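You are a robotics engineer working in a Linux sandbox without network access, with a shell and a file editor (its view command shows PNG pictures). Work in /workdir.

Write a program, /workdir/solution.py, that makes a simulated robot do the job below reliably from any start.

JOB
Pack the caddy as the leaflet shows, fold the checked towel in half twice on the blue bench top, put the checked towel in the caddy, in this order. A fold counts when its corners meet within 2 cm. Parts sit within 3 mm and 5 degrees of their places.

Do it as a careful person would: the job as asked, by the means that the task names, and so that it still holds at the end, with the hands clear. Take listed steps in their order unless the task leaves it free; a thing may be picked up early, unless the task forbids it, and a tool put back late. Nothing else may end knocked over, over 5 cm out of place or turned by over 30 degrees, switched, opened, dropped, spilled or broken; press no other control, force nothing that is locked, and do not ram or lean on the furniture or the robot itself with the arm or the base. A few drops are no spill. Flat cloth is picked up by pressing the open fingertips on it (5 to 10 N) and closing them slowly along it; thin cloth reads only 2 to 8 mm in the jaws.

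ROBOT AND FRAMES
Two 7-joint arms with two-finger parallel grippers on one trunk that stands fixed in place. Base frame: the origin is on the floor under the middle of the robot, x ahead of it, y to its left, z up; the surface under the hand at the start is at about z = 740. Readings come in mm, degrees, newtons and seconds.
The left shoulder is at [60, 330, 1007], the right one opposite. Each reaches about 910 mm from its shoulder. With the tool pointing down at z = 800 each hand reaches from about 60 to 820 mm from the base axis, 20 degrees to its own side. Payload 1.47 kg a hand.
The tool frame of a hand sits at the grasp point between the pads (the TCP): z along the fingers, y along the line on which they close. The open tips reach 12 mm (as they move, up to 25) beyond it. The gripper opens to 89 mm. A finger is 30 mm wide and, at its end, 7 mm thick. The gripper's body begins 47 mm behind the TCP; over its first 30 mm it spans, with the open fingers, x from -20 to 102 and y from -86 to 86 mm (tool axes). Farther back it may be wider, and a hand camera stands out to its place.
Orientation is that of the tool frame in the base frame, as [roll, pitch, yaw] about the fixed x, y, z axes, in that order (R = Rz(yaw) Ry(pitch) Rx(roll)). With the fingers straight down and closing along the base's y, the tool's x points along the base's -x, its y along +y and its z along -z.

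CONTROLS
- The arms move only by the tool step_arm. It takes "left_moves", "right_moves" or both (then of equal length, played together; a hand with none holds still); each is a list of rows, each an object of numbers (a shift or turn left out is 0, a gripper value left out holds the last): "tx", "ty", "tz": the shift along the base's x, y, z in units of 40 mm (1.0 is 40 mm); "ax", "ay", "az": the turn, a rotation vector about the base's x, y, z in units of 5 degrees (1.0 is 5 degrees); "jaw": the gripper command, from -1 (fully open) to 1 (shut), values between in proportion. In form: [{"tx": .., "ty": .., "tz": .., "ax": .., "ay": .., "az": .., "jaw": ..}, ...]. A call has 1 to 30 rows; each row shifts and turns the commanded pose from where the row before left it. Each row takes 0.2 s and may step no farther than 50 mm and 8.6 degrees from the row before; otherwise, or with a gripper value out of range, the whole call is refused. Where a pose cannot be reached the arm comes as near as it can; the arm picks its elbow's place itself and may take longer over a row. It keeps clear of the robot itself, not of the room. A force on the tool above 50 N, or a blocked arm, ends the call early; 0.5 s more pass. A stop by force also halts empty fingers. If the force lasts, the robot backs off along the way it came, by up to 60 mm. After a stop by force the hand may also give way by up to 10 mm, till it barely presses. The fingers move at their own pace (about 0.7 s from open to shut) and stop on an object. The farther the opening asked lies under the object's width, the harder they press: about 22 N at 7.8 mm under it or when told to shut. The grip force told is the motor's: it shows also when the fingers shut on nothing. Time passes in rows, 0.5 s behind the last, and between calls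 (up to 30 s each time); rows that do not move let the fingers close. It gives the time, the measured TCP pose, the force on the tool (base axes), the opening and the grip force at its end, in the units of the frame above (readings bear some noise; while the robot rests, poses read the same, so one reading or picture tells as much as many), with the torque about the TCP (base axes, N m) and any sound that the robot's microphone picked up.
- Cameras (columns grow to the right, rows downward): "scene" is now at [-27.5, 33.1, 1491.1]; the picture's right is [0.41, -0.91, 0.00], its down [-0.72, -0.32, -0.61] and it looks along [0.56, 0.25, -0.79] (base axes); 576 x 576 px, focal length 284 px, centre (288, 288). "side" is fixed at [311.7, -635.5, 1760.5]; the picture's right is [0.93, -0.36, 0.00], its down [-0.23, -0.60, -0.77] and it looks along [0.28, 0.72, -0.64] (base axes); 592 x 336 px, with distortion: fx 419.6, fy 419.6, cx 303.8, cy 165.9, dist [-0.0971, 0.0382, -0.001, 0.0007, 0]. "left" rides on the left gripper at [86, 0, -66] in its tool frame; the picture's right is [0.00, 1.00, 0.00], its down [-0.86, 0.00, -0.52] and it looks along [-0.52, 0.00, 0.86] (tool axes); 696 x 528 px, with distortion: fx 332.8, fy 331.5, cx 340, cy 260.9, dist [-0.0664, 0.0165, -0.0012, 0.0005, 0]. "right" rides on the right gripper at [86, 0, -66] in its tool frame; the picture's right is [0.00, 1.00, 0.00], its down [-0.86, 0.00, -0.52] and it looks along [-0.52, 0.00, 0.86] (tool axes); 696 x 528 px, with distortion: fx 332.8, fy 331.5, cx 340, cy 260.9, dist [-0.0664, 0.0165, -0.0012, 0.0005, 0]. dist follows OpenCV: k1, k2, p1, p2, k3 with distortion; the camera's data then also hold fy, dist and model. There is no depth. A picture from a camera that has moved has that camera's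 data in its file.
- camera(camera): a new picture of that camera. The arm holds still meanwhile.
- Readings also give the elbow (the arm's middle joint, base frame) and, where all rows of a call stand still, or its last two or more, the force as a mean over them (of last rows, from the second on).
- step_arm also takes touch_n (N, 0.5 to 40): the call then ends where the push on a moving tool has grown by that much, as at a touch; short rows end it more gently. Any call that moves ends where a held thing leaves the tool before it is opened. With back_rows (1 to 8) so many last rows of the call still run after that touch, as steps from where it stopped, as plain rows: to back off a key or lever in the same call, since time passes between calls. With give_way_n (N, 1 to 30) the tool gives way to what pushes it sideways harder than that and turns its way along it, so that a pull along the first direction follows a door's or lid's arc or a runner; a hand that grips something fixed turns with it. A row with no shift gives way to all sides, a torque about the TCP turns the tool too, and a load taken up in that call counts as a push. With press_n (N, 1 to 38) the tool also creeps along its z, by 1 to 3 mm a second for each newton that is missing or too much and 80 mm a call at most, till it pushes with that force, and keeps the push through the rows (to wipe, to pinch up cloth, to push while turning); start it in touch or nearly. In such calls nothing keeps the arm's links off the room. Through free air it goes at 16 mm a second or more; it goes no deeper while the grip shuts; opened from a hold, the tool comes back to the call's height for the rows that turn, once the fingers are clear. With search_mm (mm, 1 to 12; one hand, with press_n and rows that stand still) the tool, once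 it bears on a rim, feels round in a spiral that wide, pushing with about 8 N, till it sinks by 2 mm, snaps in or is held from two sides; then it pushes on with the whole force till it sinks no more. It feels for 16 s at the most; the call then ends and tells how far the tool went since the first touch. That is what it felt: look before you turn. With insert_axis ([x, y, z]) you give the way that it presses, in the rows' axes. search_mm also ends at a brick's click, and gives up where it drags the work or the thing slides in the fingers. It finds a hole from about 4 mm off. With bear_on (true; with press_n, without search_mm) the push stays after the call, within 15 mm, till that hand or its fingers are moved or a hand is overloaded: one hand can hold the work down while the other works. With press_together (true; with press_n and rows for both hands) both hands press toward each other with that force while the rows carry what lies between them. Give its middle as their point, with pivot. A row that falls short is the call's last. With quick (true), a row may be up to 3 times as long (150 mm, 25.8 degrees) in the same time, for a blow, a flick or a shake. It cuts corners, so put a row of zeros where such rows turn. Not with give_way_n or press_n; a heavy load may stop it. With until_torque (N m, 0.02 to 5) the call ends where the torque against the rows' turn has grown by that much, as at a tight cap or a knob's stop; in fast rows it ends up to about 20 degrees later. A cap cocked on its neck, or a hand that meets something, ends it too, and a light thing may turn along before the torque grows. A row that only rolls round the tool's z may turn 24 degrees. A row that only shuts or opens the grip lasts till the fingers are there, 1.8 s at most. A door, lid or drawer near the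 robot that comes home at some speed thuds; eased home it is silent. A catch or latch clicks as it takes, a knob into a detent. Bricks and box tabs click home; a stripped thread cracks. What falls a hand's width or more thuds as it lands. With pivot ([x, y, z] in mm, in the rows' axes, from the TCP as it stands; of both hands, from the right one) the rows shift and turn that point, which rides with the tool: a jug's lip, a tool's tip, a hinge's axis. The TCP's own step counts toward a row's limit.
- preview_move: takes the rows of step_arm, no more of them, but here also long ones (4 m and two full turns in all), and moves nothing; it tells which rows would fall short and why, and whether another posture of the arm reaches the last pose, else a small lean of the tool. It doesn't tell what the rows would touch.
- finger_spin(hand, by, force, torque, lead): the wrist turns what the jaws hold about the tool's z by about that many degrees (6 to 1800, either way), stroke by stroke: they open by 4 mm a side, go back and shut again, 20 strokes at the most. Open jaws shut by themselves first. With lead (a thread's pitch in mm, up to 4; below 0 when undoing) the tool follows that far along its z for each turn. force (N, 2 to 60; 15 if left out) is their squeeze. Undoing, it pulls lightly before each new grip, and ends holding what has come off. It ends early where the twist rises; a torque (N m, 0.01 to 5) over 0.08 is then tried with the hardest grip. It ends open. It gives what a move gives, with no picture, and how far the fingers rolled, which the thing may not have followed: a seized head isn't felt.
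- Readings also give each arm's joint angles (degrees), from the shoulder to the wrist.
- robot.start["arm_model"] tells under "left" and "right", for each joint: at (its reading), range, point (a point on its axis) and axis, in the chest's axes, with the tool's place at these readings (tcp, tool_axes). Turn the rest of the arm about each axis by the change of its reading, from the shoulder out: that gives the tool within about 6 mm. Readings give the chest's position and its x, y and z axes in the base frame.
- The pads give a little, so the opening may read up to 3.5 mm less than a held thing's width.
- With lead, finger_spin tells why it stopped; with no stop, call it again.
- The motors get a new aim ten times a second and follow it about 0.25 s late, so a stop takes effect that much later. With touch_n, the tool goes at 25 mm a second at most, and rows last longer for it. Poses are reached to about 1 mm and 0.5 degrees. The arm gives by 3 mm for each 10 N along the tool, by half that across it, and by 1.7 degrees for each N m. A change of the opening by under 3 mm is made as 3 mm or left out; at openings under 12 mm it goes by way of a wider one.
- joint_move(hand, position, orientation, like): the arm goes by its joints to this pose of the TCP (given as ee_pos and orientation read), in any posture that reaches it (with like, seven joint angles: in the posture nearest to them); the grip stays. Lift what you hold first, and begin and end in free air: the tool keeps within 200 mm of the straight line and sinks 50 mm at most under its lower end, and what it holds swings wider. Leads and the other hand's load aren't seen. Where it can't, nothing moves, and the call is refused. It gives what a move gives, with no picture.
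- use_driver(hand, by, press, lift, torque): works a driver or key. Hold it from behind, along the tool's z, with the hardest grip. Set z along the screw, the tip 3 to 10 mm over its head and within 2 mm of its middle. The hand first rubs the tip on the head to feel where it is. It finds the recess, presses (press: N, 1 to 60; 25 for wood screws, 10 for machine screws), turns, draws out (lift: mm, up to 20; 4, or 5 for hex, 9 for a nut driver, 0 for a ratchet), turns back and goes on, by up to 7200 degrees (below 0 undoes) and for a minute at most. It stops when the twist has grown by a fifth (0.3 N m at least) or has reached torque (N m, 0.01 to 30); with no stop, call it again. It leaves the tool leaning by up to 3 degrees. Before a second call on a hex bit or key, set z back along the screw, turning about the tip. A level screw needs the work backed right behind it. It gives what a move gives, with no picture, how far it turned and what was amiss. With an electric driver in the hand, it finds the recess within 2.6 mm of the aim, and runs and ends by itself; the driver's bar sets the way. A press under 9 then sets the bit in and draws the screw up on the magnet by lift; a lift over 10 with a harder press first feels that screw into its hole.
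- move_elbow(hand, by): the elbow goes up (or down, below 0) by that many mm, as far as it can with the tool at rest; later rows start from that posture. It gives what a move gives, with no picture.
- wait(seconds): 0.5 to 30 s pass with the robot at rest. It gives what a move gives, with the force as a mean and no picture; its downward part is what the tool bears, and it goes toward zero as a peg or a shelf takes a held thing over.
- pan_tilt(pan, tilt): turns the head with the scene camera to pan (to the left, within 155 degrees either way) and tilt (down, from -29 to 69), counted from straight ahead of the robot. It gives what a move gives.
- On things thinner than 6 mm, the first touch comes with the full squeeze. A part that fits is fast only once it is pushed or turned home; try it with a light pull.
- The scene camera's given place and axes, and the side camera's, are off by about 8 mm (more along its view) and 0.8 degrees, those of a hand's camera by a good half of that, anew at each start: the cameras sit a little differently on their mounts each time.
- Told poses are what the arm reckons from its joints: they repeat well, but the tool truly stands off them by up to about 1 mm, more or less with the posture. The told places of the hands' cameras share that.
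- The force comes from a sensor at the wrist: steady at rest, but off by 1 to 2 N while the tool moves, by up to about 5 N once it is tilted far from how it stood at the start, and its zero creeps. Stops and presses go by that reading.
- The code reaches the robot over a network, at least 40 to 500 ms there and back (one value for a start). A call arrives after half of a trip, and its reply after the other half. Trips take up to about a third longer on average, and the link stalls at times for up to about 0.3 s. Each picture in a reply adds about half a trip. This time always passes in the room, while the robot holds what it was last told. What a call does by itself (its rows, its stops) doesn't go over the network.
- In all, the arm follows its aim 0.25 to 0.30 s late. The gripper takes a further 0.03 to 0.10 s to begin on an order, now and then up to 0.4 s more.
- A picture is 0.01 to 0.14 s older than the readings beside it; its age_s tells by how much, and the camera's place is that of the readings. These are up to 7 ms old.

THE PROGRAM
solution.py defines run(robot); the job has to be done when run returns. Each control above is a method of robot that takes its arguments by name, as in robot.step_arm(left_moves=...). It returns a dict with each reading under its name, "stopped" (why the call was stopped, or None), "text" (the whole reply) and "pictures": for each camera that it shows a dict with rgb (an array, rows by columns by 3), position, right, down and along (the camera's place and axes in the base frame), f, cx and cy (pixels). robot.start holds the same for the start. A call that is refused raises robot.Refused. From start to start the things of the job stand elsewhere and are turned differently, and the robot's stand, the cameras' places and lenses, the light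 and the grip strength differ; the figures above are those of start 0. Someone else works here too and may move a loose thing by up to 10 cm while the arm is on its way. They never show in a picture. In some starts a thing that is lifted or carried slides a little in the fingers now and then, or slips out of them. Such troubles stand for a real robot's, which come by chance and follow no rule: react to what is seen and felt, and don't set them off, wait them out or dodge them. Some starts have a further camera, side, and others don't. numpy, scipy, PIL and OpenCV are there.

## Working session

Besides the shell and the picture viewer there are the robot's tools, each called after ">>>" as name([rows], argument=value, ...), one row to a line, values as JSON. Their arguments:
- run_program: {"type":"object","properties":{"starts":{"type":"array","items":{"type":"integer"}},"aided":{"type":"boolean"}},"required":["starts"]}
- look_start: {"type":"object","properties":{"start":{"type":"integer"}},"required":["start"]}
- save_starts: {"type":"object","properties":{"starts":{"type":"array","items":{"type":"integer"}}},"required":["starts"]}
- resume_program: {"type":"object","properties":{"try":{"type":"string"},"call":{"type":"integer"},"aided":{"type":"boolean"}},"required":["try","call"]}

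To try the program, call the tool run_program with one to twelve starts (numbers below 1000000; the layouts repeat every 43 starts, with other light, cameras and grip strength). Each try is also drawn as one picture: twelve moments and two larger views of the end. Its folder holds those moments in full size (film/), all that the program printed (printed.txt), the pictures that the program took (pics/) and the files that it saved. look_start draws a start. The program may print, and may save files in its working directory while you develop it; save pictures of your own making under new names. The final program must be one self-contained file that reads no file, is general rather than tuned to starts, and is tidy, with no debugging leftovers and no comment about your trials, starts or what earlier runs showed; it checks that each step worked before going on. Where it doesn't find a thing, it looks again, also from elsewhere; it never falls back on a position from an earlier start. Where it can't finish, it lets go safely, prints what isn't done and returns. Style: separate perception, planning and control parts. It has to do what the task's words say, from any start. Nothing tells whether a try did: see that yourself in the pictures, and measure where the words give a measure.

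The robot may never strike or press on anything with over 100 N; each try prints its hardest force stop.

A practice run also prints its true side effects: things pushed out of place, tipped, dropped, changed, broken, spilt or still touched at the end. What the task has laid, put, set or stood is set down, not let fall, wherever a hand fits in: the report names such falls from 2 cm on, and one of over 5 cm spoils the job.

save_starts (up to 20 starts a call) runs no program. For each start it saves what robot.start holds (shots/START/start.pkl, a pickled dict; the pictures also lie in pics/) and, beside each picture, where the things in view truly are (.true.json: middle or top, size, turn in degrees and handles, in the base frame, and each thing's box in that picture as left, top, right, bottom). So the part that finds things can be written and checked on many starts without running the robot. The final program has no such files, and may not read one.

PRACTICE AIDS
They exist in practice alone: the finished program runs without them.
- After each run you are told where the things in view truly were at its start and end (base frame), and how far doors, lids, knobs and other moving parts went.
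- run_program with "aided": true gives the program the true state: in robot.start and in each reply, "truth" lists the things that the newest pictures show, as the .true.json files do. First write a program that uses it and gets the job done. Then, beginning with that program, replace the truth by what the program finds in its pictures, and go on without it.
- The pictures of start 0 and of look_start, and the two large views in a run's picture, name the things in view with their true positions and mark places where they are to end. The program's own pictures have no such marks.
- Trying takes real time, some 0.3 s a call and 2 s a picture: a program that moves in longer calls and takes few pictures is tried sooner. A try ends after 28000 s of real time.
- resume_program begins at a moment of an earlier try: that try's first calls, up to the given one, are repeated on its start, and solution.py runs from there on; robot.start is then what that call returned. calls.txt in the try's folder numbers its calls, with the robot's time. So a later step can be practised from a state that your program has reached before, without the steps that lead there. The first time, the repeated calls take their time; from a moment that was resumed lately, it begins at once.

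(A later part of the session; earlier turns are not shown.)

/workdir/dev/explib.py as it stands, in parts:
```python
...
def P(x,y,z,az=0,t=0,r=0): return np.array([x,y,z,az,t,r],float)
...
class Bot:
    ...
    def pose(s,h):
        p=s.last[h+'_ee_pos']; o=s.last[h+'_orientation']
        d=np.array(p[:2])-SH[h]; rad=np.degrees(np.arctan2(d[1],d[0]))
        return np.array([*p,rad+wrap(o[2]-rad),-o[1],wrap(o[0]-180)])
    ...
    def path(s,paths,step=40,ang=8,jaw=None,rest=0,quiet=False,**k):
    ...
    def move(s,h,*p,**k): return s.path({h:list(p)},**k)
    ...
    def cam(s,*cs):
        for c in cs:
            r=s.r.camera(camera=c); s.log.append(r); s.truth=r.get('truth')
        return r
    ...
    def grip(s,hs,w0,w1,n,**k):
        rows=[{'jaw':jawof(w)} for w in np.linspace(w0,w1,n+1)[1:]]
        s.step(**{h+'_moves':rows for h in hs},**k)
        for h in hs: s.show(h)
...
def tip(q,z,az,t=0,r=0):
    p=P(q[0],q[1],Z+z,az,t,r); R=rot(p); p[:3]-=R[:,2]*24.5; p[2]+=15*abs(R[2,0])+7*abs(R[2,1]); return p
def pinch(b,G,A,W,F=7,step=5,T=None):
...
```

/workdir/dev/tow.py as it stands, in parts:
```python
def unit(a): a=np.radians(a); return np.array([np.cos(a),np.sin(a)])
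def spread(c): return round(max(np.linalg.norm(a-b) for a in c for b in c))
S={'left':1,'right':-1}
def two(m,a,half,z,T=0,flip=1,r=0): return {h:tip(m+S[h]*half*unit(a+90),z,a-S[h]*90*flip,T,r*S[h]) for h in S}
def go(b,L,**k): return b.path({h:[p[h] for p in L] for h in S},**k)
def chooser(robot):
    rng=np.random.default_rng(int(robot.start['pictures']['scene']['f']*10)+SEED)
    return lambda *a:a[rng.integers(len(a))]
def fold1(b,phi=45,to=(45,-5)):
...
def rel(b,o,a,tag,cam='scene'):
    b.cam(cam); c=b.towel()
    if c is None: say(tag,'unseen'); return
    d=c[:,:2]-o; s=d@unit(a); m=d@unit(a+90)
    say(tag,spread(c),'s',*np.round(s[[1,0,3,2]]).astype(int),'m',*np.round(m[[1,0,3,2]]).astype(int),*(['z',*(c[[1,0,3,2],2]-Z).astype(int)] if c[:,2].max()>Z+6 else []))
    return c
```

>>> run_program(starts=[13,56,99,142,185,228], aided=true)

```text
start 13: the program ran to its end; ended at 118 s after 61 calls; force stops 0; side effects: none; picture: runs/011_start13/film.png
truly, at the start (base frame, mm): wooden caddy middle [397.0, 570.0, 861.0], turned -17.0 degrees; oil bottle middle [741.0, 86.0, 890.0], turned -108.0 degrees; tape roll middle [629.0, 191.0, 844.0], turned 128.0 degrees; round capacitor middle [439.0, -142.0, 869.0], turned -176.0 degrees; pocket torch middle [711.0, 307.0, 890.0], turned -53.0 degrees; grease tin middle [575.0, 301.0, 858.0], turned -25.0 degrees; solder tube middle [598.0, 15.0, 872.0], turned 13.0 degrees; copper wire reel middle [619.0, -168.0, 860.0], turned 75.0 degrees; fuse tube middle [569.0, -44.0, 862.0], turned 72.0 degrees; checked towel middle [345.0, 137.0, 836.0], its own corners [[236.0, -62.0, 836.0], [511.0, -14.0, 836.0], [446.0, 334.0, 836.0], [180.0, 290.0, 836.0]], 100% lying open; blue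 bench top top [585.0, 345.0, 835.0], turned -90.0 degrees; caddy top [380.0, 515.0, 843.0], turned -17.0 degrees; caddy leaflet middle [713.0, 626.0, 968.0], turned -88.0 degrees; run capacitor middle [480.0, -328.0, 749.0], turned -82.0 degrees
truly, at the end (base frame, mm): wooden caddy middle [397.0, 570.0, 861.0], turned -17.0 degrees; oil bottle middle [741.0, 86.0, 890.0], turned -108.0 degrees; tape roll middle [629.0, 191.0, 844.0], turned 128.0 degrees; round capacitor middle [439.0, -142.0, 869.0], turned -176.0 degrees; pocket torch middle [711.0, 307.0, 890.0], turned -53.0 degrees; grease tin middle [575.0, 301.0, 858.0], turned -25.0 degrees; solder tube middle [598.0, 15.0, 872.0], turned 13.0 degrees; copper wire reel middle [619.0, -168.0, 860.0], turned 75.0 degrees; fuse tube middle [569.0, -44.0, 862.0], turned 72.0 degrees; checked towel middle [344.0, 103.0, 839.0], its own corners [[442.0, 145.0, 837.0], [441.0, 132.0, 836.0], [445.0, 145.0, 840.0], [446.0, 146.0, 839.0]], 27% lying open; blue bench top top [585.0, 345.0, 835.0], turned -90.0 degrees; caddy top [380.0, 515.0, 843.0], turned -17.0 degrees; run capacitor middle [480.0, -328.0, 749.0], turned -82.0 degrees
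w [2.4, 2.4] gaps [-2.  2. -1.] [ 0.  1. -1.]
W,F 44 5 w [5.6, 5.2]
pinched 324 s -161 -161 162 160 m -69 -67 -70 -70
air 25 s -10 -8 1 13 m -63 -65 -68 -73 z 25 20 21 28
drag 16 s 150 161 164 164 m -71 -65 -69 -68
circ 15 s 94 105 108 108 m -65 -58 -60 -60
old 16 s 150 160 164 164 m -63 -55 -57 -57
fast 16 s 165 176 179 179 m -61 -53 -55 -54
drag 16 s 169 179 182 182 m -60 -52 -54 -53
open 16 s 169 179 182 182 m -60 -52 -54 -53
end 15 s 169 179 182 181 m -60 -52 -54 -54

start 56: the program ran to its end; ended at 111 s after 61 calls; force stops 0; side effects: none; picture: runs/011_start56/film.png
truly, at the start (base frame, mm): wooden caddy middle [397.0, 570.0, 861.0], turned -17.0 degrees; oil bottle middle [741.0, 86.0, 890.0], turned -108.0 degrees; tape roll middle [629.0, 191.0, 844.0], turned 128.0 degrees; round capacitor middle [439.0, -142.0, 869.0], turned -176.0 degrees; pocket torch middle [711.0, 307.0, 890.0], turned -53.0 degrees; grease tin middle [575.0, 301.0, 858.0], turned -25.0 degrees; solder tube middle [598.0, 15.0, 872.0], turned 13.0 degrees; copper wire reel middle [619.0, -168.0, 860.0], turned 75.0 degrees; fuse tube middle [569.0, -44.0, 862.0], turned 72.0 degrees; checked towel middle [345.0, 137.0, 836.0], its own corners [[236.0, -62.0, 836.0], [511.0, -14.0, 836.0], [446.0, 334.0, 836.0], [180.0, 290.0, 836.0]], 100% lying open; blue bench top top [585.0, 345.0, 835.0], turned -90.0 degrees; caddy top [380.0, 515.0, 843.0], turned -17.0 degrees; caddy leaflet middle [713.0, 626.0, 968.0], turned -88.0 degrees
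truly, at the end (base frame, mm): wooden caddy middle [397.0, 570.0, 861.0], turned -17.0 degrees; oil bottle middle [741.0, 86.0, 890.0], turned -108.0 degrees; tape roll middle [629.0, 191.0, 844.0], turned 128.0 degrees; round capacitor middle [439.0, -142.0, 869.0], turned -176.0 degrees; pocket torch middle [711.0, 307.0, 890.0], turned -53.0 degrees; grease tin middle [575.0, 301.0, 858.0], turned -25.0 degrees; solder tube middle [598.0, 15.0, 872.0], turned 13.0 degrees; copper wire reel middle [619.0, -168.0, 860.0], turned 75.0 degrees; fuse tube middle [569.0, -44.0, 862.0], turned 72.0 degrees; checked towel middle [333.0, 101.0, 839.0], its own corners [[431.0, 140.0, 836.0], [430.0, 131.0, 836.0], [437.0, 126.0, 840.0], [435.0, 145.0, 837.0]], 27% lying open; blue bench top top [585.0, 345.0, 835.0], turned -90.0 degrees; caddy top [380.0, 515.0, 843.0], turned -17.0 degrees; run capacitor middle [480.0, -328.0, 749.0], turned -82.0 degrees
w [2.4, 2.4] gaps [-4.  0. -1.] [ 0.  0. -2.]
W,F 44 9 w [5.9, 6.5]
pinched 323 s -158 -161 162 144 m -71 -70 -72 -86
air 22 s -17 -12 -2 1 m -67 -65 -66 -77 z 21 17 16 30
drag 18 s 152 161 167 155 m -70 -65 -68 -81
circ 19 s 95 103 109 95 m -61 -56 -57 -70
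old 19 s 142 151 158 144 m -59 -54 -55 -67
fast 19 s 157 165 171 159 m -57 -52 -51 -65
drag 19 s 161 168 175 163 m -55 -50 -49 -64
open 18 s 161 168 175 164 m -55 -50 -49 -63
end 19 s 161 168 175 163 m -55 -50 -49 -64

start 99: the program ran to its end; ended at 120 s after 61 calls; force stops 0; side effects: none; picture: runs/011_start99/film.png
truly, at the start (base frame, mm): wooden caddy middle [397.0, 570.0, 861.0], turned -17.0 degrees; oil bottle middle [741.0, 87.0, 890.0], turned -108.0 degrees; tape roll middle [628.0, 191.0, 844.0], turned 128.0 degrees; round capacitor middle [439.0, -142.0, 869.0], turned -176.0 degrees; pocket torch middle [710.0, 307.0, 890.0], turned -53.0 degrees; grease tin middle [575.0, 301.0, 858.0], turned -25.0 degrees; solder tube middle [598.0, 15.0, 872.0], turned 14.0 degrees; copper wire reel middle [619.0, -168.0, 860.0], turned 75.0 degrees; fuse tube middle [569.0, -43.0, 862.0], turned 72.0 degrees; checked towel middle [345.0, 137.0, 836.0], its own corners [[237.0, -62.0, 836.0], [511.0, -14.0, 836.0], [446.0, 334.0, 836.0], [180.0, 290.0, 836.0]], 100% lying open; blue bench top top [585.0, 345.0, 835.0], turned -90.0 degrees; caddy top [380.0, 515.0, 843.0], turned -17.0 degrees; caddy leaflet middle [712.0, 626.0, 968.0], turned -88.0 degrees
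truly, at the end (base frame, mm): wooden caddy middle [397.0, 570.0, 861.0], turned -17.0 degrees; oil bottle middle [741.0, 87.0, 890.0], turned -108.0 degrees; tape roll middle [628.0, 191.0, 844.0], turned 128.0 degrees; round capacitor middle [439.0, -142.0, 869.0], turned -176.0 degrees; pocket torch middle [710.0, 307.0, 890.0], turned -53.0 degrees; grease tin middle [575.0, 301.0, 858.0], turned -25.0 degrees; solder tube middle [598.0, 15.0, 872.0], turned 14.0 degrees; copper wire reel middle [619.0, -168.0, 860.0], turned 75.0 degrees; fuse tube middle [569.0, -43.0, 862.0], turned 72.0 degrees; checked towel middle [337.0, 97.0, 841.0], its own corners [[423.0, 158.0, 836.0], [429.0, 107.0, 836.0], [451.0, 115.0, 837.0], [448.0, 116.0, 836.0]], 28% lying open; blue bench top top [585.0, 345.0, 835.0], turned -90.0 degrees; caddy top [380.0, 515.0, 843.0], turned -17.0 degrees; run capacitor middle [481.0, -328.0, 749.0], turned -82.0 degrees
w [2.4, 2.4] gaps [-3.  2. -1.] [-1.  0. -2.]
W,F 56 5 w [10.5, 6.6]
pinched 313 s -150 -159 153 152 m -68 -62 -70 -70
air 52 s -32 -10 10 15 m -61 -40 -79 -79 z 44 15 36 39
drag 51 s 128 165 146 146 m -72 -38 -82 -85
circ 51 s 74 110 93 93 m -70 -35 -80 -83
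old 51 s 124 159 143 143 m -69 -33 -79 -82
fast 51 s 140 172 160 160 m -69 -31 -78 -81
drag 51 s 144 176 165 167 m -69 -29 -76 -79
open 51 s 143 175 163 165 m -70 -30 -77 -80
end 51 s 143 175 163 165 m -70 -30 -77 -80

start 142: the program ran to its end; ended at 110 s after 58 calls; force stops 0; side effects: none; picture: runs/011_start142/film.png
truly, at the start (base frame, mm): wooden caddy middle [397.0, 570.0, 861.0], turned -17.0 degrees; oil bottle middle [741.0, 86.0, 890.0], turned -108.0 degrees; tape roll middle [629.0, 191.0, 844.0], turned 128.0 degrees; round capacitor middle [439.0, -142.0, 869.0], turned -176.0 degrees; pocket torch middle [711.0, 307.0, 890.0], turned -53.0 degrees; grease tin middle [575.0, 301.0, 858.0], turned -25.0 degrees; solder tube middle [598.0, 15.0, 872.0], turned 13.0 degrees; copper wire reel middle [619.0, -168.0, 860.0], turned 75.0 degrees; fuse tube middle [569.0, -44.0, 862.0], turned 72.0 degrees; checked towel middle [345.0, 137.0, 836.0], its own corners [[236.0, -62.0, 836.0], [511.0, -14.0, 836.0], [446.0, 334.0, 836.0], [180.0, 290.0, 836.0]], 100% lying open; blue bench top top [585.0, 345.0, 835.0], turned -90.0 degrees; caddy top [380.0, 515.0, 843.0], turned -17.0 degrees; open fan base middle [540.0, -540.0, 775.0], turned -90.0 degrees; run capacitor middle [480.0, -328.0, 749.0], turned -82.0 degrees; speed switch middle [560.0, -333.0, 750.0], turned -96.0 degrees; terminal block middle [640.0, -325.0, 749.0], turned -78.0 degrees
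truly, at the end (base frame, mm): wooden caddy middle [397.0, 570.0, 861.0], turned -17.0 degrees; oil bottle middle [741.0, 86.0, 890.0], turned -108.0 degrees; tape roll middle [629.0, 191.0, 844.0], turned 128.0 degrees; round capacitor middle [439.0, -142.0, 869.0], turned -176.0 degrees; pocket torch middle [711.0, 307.0, 890.0], turned -53.0 degrees; grease tin middle [575.0, 301.0, 858.0], turned -25.0 degrees; solder tube middle [598.0, 15.0, 872.0], turned 13.0 degrees; copper wire reel middle [619.0, -168.0, 860.0], turned 75.0 degrees; fuse tube middle [569.0, -44.0, 862.0], turned 72.0 degrees; checked towel middle [326.0, 105.0, 839.0], its own corners [[408.0, 182.0, 836.0], [423.0, 126.0, 836.0], [432.0, 138.0, 837.0], [430.0, 140.0, 836.0]], 28% lying open; blue bench top top [585.0, 345.0, 835.0], turned -90.0 degrees; caddy top [380.0, 515.0, 843.0], turned -17.0 degrees; run capacitor middle [480.0, -328.0, 749.0], turned -82.0 degrees
w [2.4, 2.4] gaps [-4.  1. -1.] [-1.  1. -2.]
W,F 56 9 w [7.6, 6.9]
pinched 310 s -148 -155 154 154 m -70 -66 -67 -69
air 53 s -15 -5 3 3 m -63 -29 -68 -70 z 34 3 32 35
drag 58 s 136 173 152 151 m -65 -21 -63 -66
circ 59 s 84 118 100 99 m -57 -9 -53 -56
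old 58 s 135 166 151 150 m -55 -5 -51 -53
fast 59 s 152 181 168 167 m -53 -1 -47 -50
drag 58 s 151 180 166 166 m -53 -2 -48 -51
open 58 s 151 181 166 167 m -53 -3 -48 -50
end 58 s 151 181 166 166 m -53 -3 -48 -51

start 185: the program ran to its end; ended at 103 s after 61 calls; force stops 0; side effects: none; picture: runs/011_start185/film.png
truly, at the start (base frame, mm): wooden caddy middle [397.0, 570.0, 861.0], turned -17.0 degrees; oil bottle middle [741.0, 86.0, 890.0], turned -108.0 degrees; tape roll middle [629.0, 191.0, 844.0], turned 128.0 degrees; round capacitor middle [439.0, -142.0, 869.0], turned -176.0 degrees; pocket torch middle [711.0, 307.0, 890.0], turned -53.0 degrees; grease tin middle [575.0, 301.0, 858.0], turned -25.0 degrees; solder tube middle [598.0, 15.0, 872.0], turned 13.0 degrees; copper wire reel middle [619.0, -168.0, 860.0], turned 75.0 degrees; fuse tube middle [569.0, -44.0, 862.0], turned 72.0 degrees; checked towel middle [345.0, 137.0, 836.0], its own corners [[236.0, -62.0, 836.0], [511.0, -14.0, 836.0], [446.0, 334.0, 836.0], [180.0, 290.0, 836.0]], 100% lying open; blue bench top top [585.0, 345.0, 835.0], turned -90.0 degrees; caddy top [380.0, 515.0, 843.0], turned -17.0 degrees; caddy leaflet middle [713.0, 626.0, 968.0], turned -88.0 degrees
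truly, at the end (base frame, mm): wooden caddy middle [397.0, 570.0, 861.0], turned -17.0 degrees; oil bottle middle [741.0, 86.0, 890.0], turned -108.0 degrees; tape roll middle [629.0, 191.0, 844.0], turned 128.0 degrees; round capacitor middle [439.0, -142.0, 869.0], turned -176.0 degrees; pocket torch middle [711.0, 307.0, 890.0], turned -53.0 degrees; grease tin middle [575.0, 301.0, 858.0], turned -25.0 degrees; solder tube middle [598.0, 15.0, 872.0], turned 13.0 degrees; copper wire reel middle [619.0, -168.0, 860.0], turned 75.0 degrees; fuse tube middle [569.0, -44.0, 862.0], turned 72.0 degrees; checked towel middle [350.0, 102.0, 839.0], its own corners [[442.0, 154.0, 836.0], [442.0, 141.0, 836.0], [448.0, 153.0, 840.0], [446.0, 159.0, 837.0]], 27% lying open; blue bench top top [585.0, 345.0, 835.0], turned -90.0 degrees; caddy top [380.0, 515.0, 843.0], turned -17.0 degrees; run capacitor middle [480.0, -328.0, 749.0], turned -82.0 degrees
w [2.4, 2.4] gaps [-3.  1. -1.] [ 0.  1. -2.]
W,F 44 5 w [5.2, 6.0]
pinched 327 s -162 -164 163 162 m -67 -66 -69 -70
air 23 s -18 -10 1 5 m -66 -64 -62 -67 z 24 17 18 25
drag 18 s 150 161 167 162 m -71 -65 -67 -73
circ 18 s 94 105 111 107 m -63 -57 -58 -62
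old 18 s 142 153 159 156 m -62 -56 -56 -61
fast 17 s 156 166 173 169 m -61 -54 -54 -59
drag 17 s 161 170 176 173 m -59 -51 -52 -57
open 17 s 176 185 191 189 m -55 -47 -46 -51
end 18 s 175 185 191 188 m -56 -47 -46 -51

start 228: the program ran to its end; ended at 113 s after 61 calls; force stops 0; side effects: none; picture: runs/011_start228/film.png
truly, at the start (base frame, mm): wooden caddy middle [397.0, 570.0, 861.0], turned -17.0 degrees; oil bottle middle [741.0, 87.0, 890.0], turned -108.0 degrees; tape roll middle [628.0, 191.0, 844.0], turned 128.0 degrees; round capacitor middle [439.0, -142.0, 869.0], turned -176.0 degrees; pocket torch middle [710.0, 307.0, 890.0], turned -53.0 degrees; grease tin middle [575.0, 301.0, 858.0], turned -25.0 degrees; solder tube middle [598.0, 15.0, 872.0], turned 14.0 degrees; copper wire reel middle [619.0, -168.0, 860.0], turned 75.0 degrees; fuse tube middle [569.0, -43.0, 862.0], turned 72.0 degrees; checked towel middle [345.0, 137.0, 836.0], its own corners [[237.0, -62.0, 836.0], [511.0, -14.0, 836.0], [446.0, 334.0, 836.0], [180.0, 290.0, 836.0]], 100% lying open; blue bench top top [585.0, 345.0, 835.0], turned -90.0 degrees; caddy top [380.0, 515.0, 843.0], turned -17.0 degrees; caddy leaflet middle [712.0, 626.0, 968.0], turned -88.0 degrees
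truly, at the end (base frame, mm): wooden caddy middle [397.0, 570.0, 861.0], turned -17.0 degrees; oil bottle middle [741.0, 87.0, 890.0], turned -108.0 degrees; tape roll middle [628.0, 191.0, 844.0], turned 128.0 degrees; round capacitor middle [439.0, -142.0, 869.0], turned -176.0 degrees; pocket torch middle [710.0, 307.0, 890.0], turned -53.0 degrees; grease tin middle [575.0, 301.0, 858.0], turned -25.0 degrees; solder tube middle [598.0, 15.0, 872.0], turned 14.0 degrees; copper wire reel middle [619.0, -168.0, 860.0], turned 75.0 degrees; fuse tube middle [569.0, -43.0, 862.0], turned 72.0 degrees; checked towel middle [332.0, 106.0, 839.0], its own corners [[434.0, 141.0, 837.0], [431.0, 128.0, 836.0], [435.0, 142.0, 840.0], [436.0, 140.0, 839.0]], 27% lying open; blue bench top top [585.0, 345.0, 835.0], turned -90.0 degrees; caddy top [380.0, 515.0, 843.0], turned -17.0 degrees; run capacitor middle [481.0, -328.0, 749.0], turned -82.0 degrees
w [2.3, 2.3] gaps [-3.  1. -1.] [ 0.  2. -1.]
W,F 44 9 w [4.0, 5.0]
pinched 325 s -160 -162 163 161 m -67 -66 -68 -70
air 25 s -18 -14 -1 6 m -62 -62 -63 -67 z 23 18 19 26
drag 17 s 150 162 163 166 m -68 -63 -67 -64
circ 17 s 94 106 108 110 m -60 -55 -57 -55
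old 17 s 142 154 154 157 m -60 -53 -55 -52
fast 17 s 154 166 167 170 m -58 -51 -54 -51
drag 17 s 158 169 170 173 m -56 -49 -51 -48
open 17 s 158 169 170 173 m -56 -49 -51 -48
end 15 s 158 169 170 171 m -56 -49 -51 -49
```

```bash
cd /workdir; cat >> dev/tow.py <<'EOF'
def box(b):
    for t in b.truth:
        if t['name']=='checked towel': return np.array(t['corners'])[:,:2],t['top_z']-Z
def fold2(b,c,W2,F2,single,off=3,ins=22,T=-8,roll=0):
    v=c[3]+c[2]-c[1]-c[0]; a=np.degrees(np.arctan2(v[1],v[0]))
    m=c.mean(0)+unit(a+90)*68+unit(a)*off; half=68-ins
    if single:
        G={'left':m}; A={'left':a-90}
        w=pinch(b,G,A,W2,F2)
        def tr(L,**k): b.move('left',*[tip(m+unit(a)*d,z,a-90) for d,z in L],**{'step':20,**k})
    else:
        go(b,[two(m,a,half+100,180,T,-1)],quiet=True)
        p=two(m,a,half,0,T,-1); G={h:m+S[h]*half*unit(a+90) for h in S}; A={h:p[h][3] for h in S}
        w=pinch(b,G,A,W2,F2,T={h:T for h in S})
        half+=(np.linalg.norm(b.pose('left')[:2]-b.pose('right')[:2])-np.linalg.norm(p['left'][:2]-p['right'][:2]))/2-.5
        def tr(L,**k): go(b,[two(m+unit(a)*d,a,half,z,T,-1) for d,z in L],**{'step':20,**k})
    say('fold2 single',single,'W,F',W2,F2,'w',w)
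    tr([(0,190),(100,190)],rest=3); rel(b,m+unit(a)*100,a,' air')
    tr([(100,165),(60,152),(20,130),(-20,95),(-55,45),(-75,10)]); d=-75
    b.grip(G,0,30,2); tr([(d-40,13),(d-40,150)])
    if not single: go(b,[two(m,a,half+150,200,0,-1)],quiet=True,jaw=89)
    o=m+unit(a)*d
    b.path({'left':[P(*(m-[20,0]),Z+180,0,20)],'right':[P(*(o-unit(a+90)*170),Z+50,a+90,40)]},quiet=True,jaw=89)
    b.cam('right'); rel(b,o,a,' end','left'); return o,a
EOF
cat > dev/exp_t4.py <<'EOF'
def run(robot):
    b=Bot(robot); ch=chooser(robot)
    single,W2=ch((0,30),(0,35),(0,40),(1,35),(1,41)); F2=7
    c=fold1(b); o,a=fold2(b,c,W2,F2,single)
    for it in range(2):
        B,tz=box(b); s=(B-o)@unit(a); mm=(B-o)@unit(a+90); e=np.sort(s)[:2].mean()
        d,W,F=ch(-4,2,8),ch(30,40),ch(4,8)
        g=o+unit(a)*(e+d)+unit(a+90)*mm.mean(); G={'left':g}; A={'left':a-90}
        w=pinch(b,G,A,W,F); b.cam('right')
        say('carry e,top',round(e),tz,'d,W,F',d,W,F,'w',w)
        m=g+unit(a)*75
        def tr(L,**k): b.move('left',*[tip(m+unit(a)*d,z,a-90) for d,z in L],**{'step':20,**k})
        tr([(-50,80),(0,150),(60,190),(100,190)],rest=3); rel(b,m+unit(a)*100,a,' air')
        tr([(100,165),(60,152),(20,130),(-20,95),(-55,45),(-75,10)])
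        b.grip(G,0,30,2); tr([(-105,13),(-105,150)])
        b.move('left',P(*(m-[20,0]),Z+180,0,20),jaw=89,quiet=True); o=g
        b.cam('right'); c=rel(b,o,a,' end','left')
        if spread(c)>45: break
SEED=0
EOF
cat dev/explib.py dev/tow.py dev/exp_t4.py > solution.py
```

```text
(no output)
```

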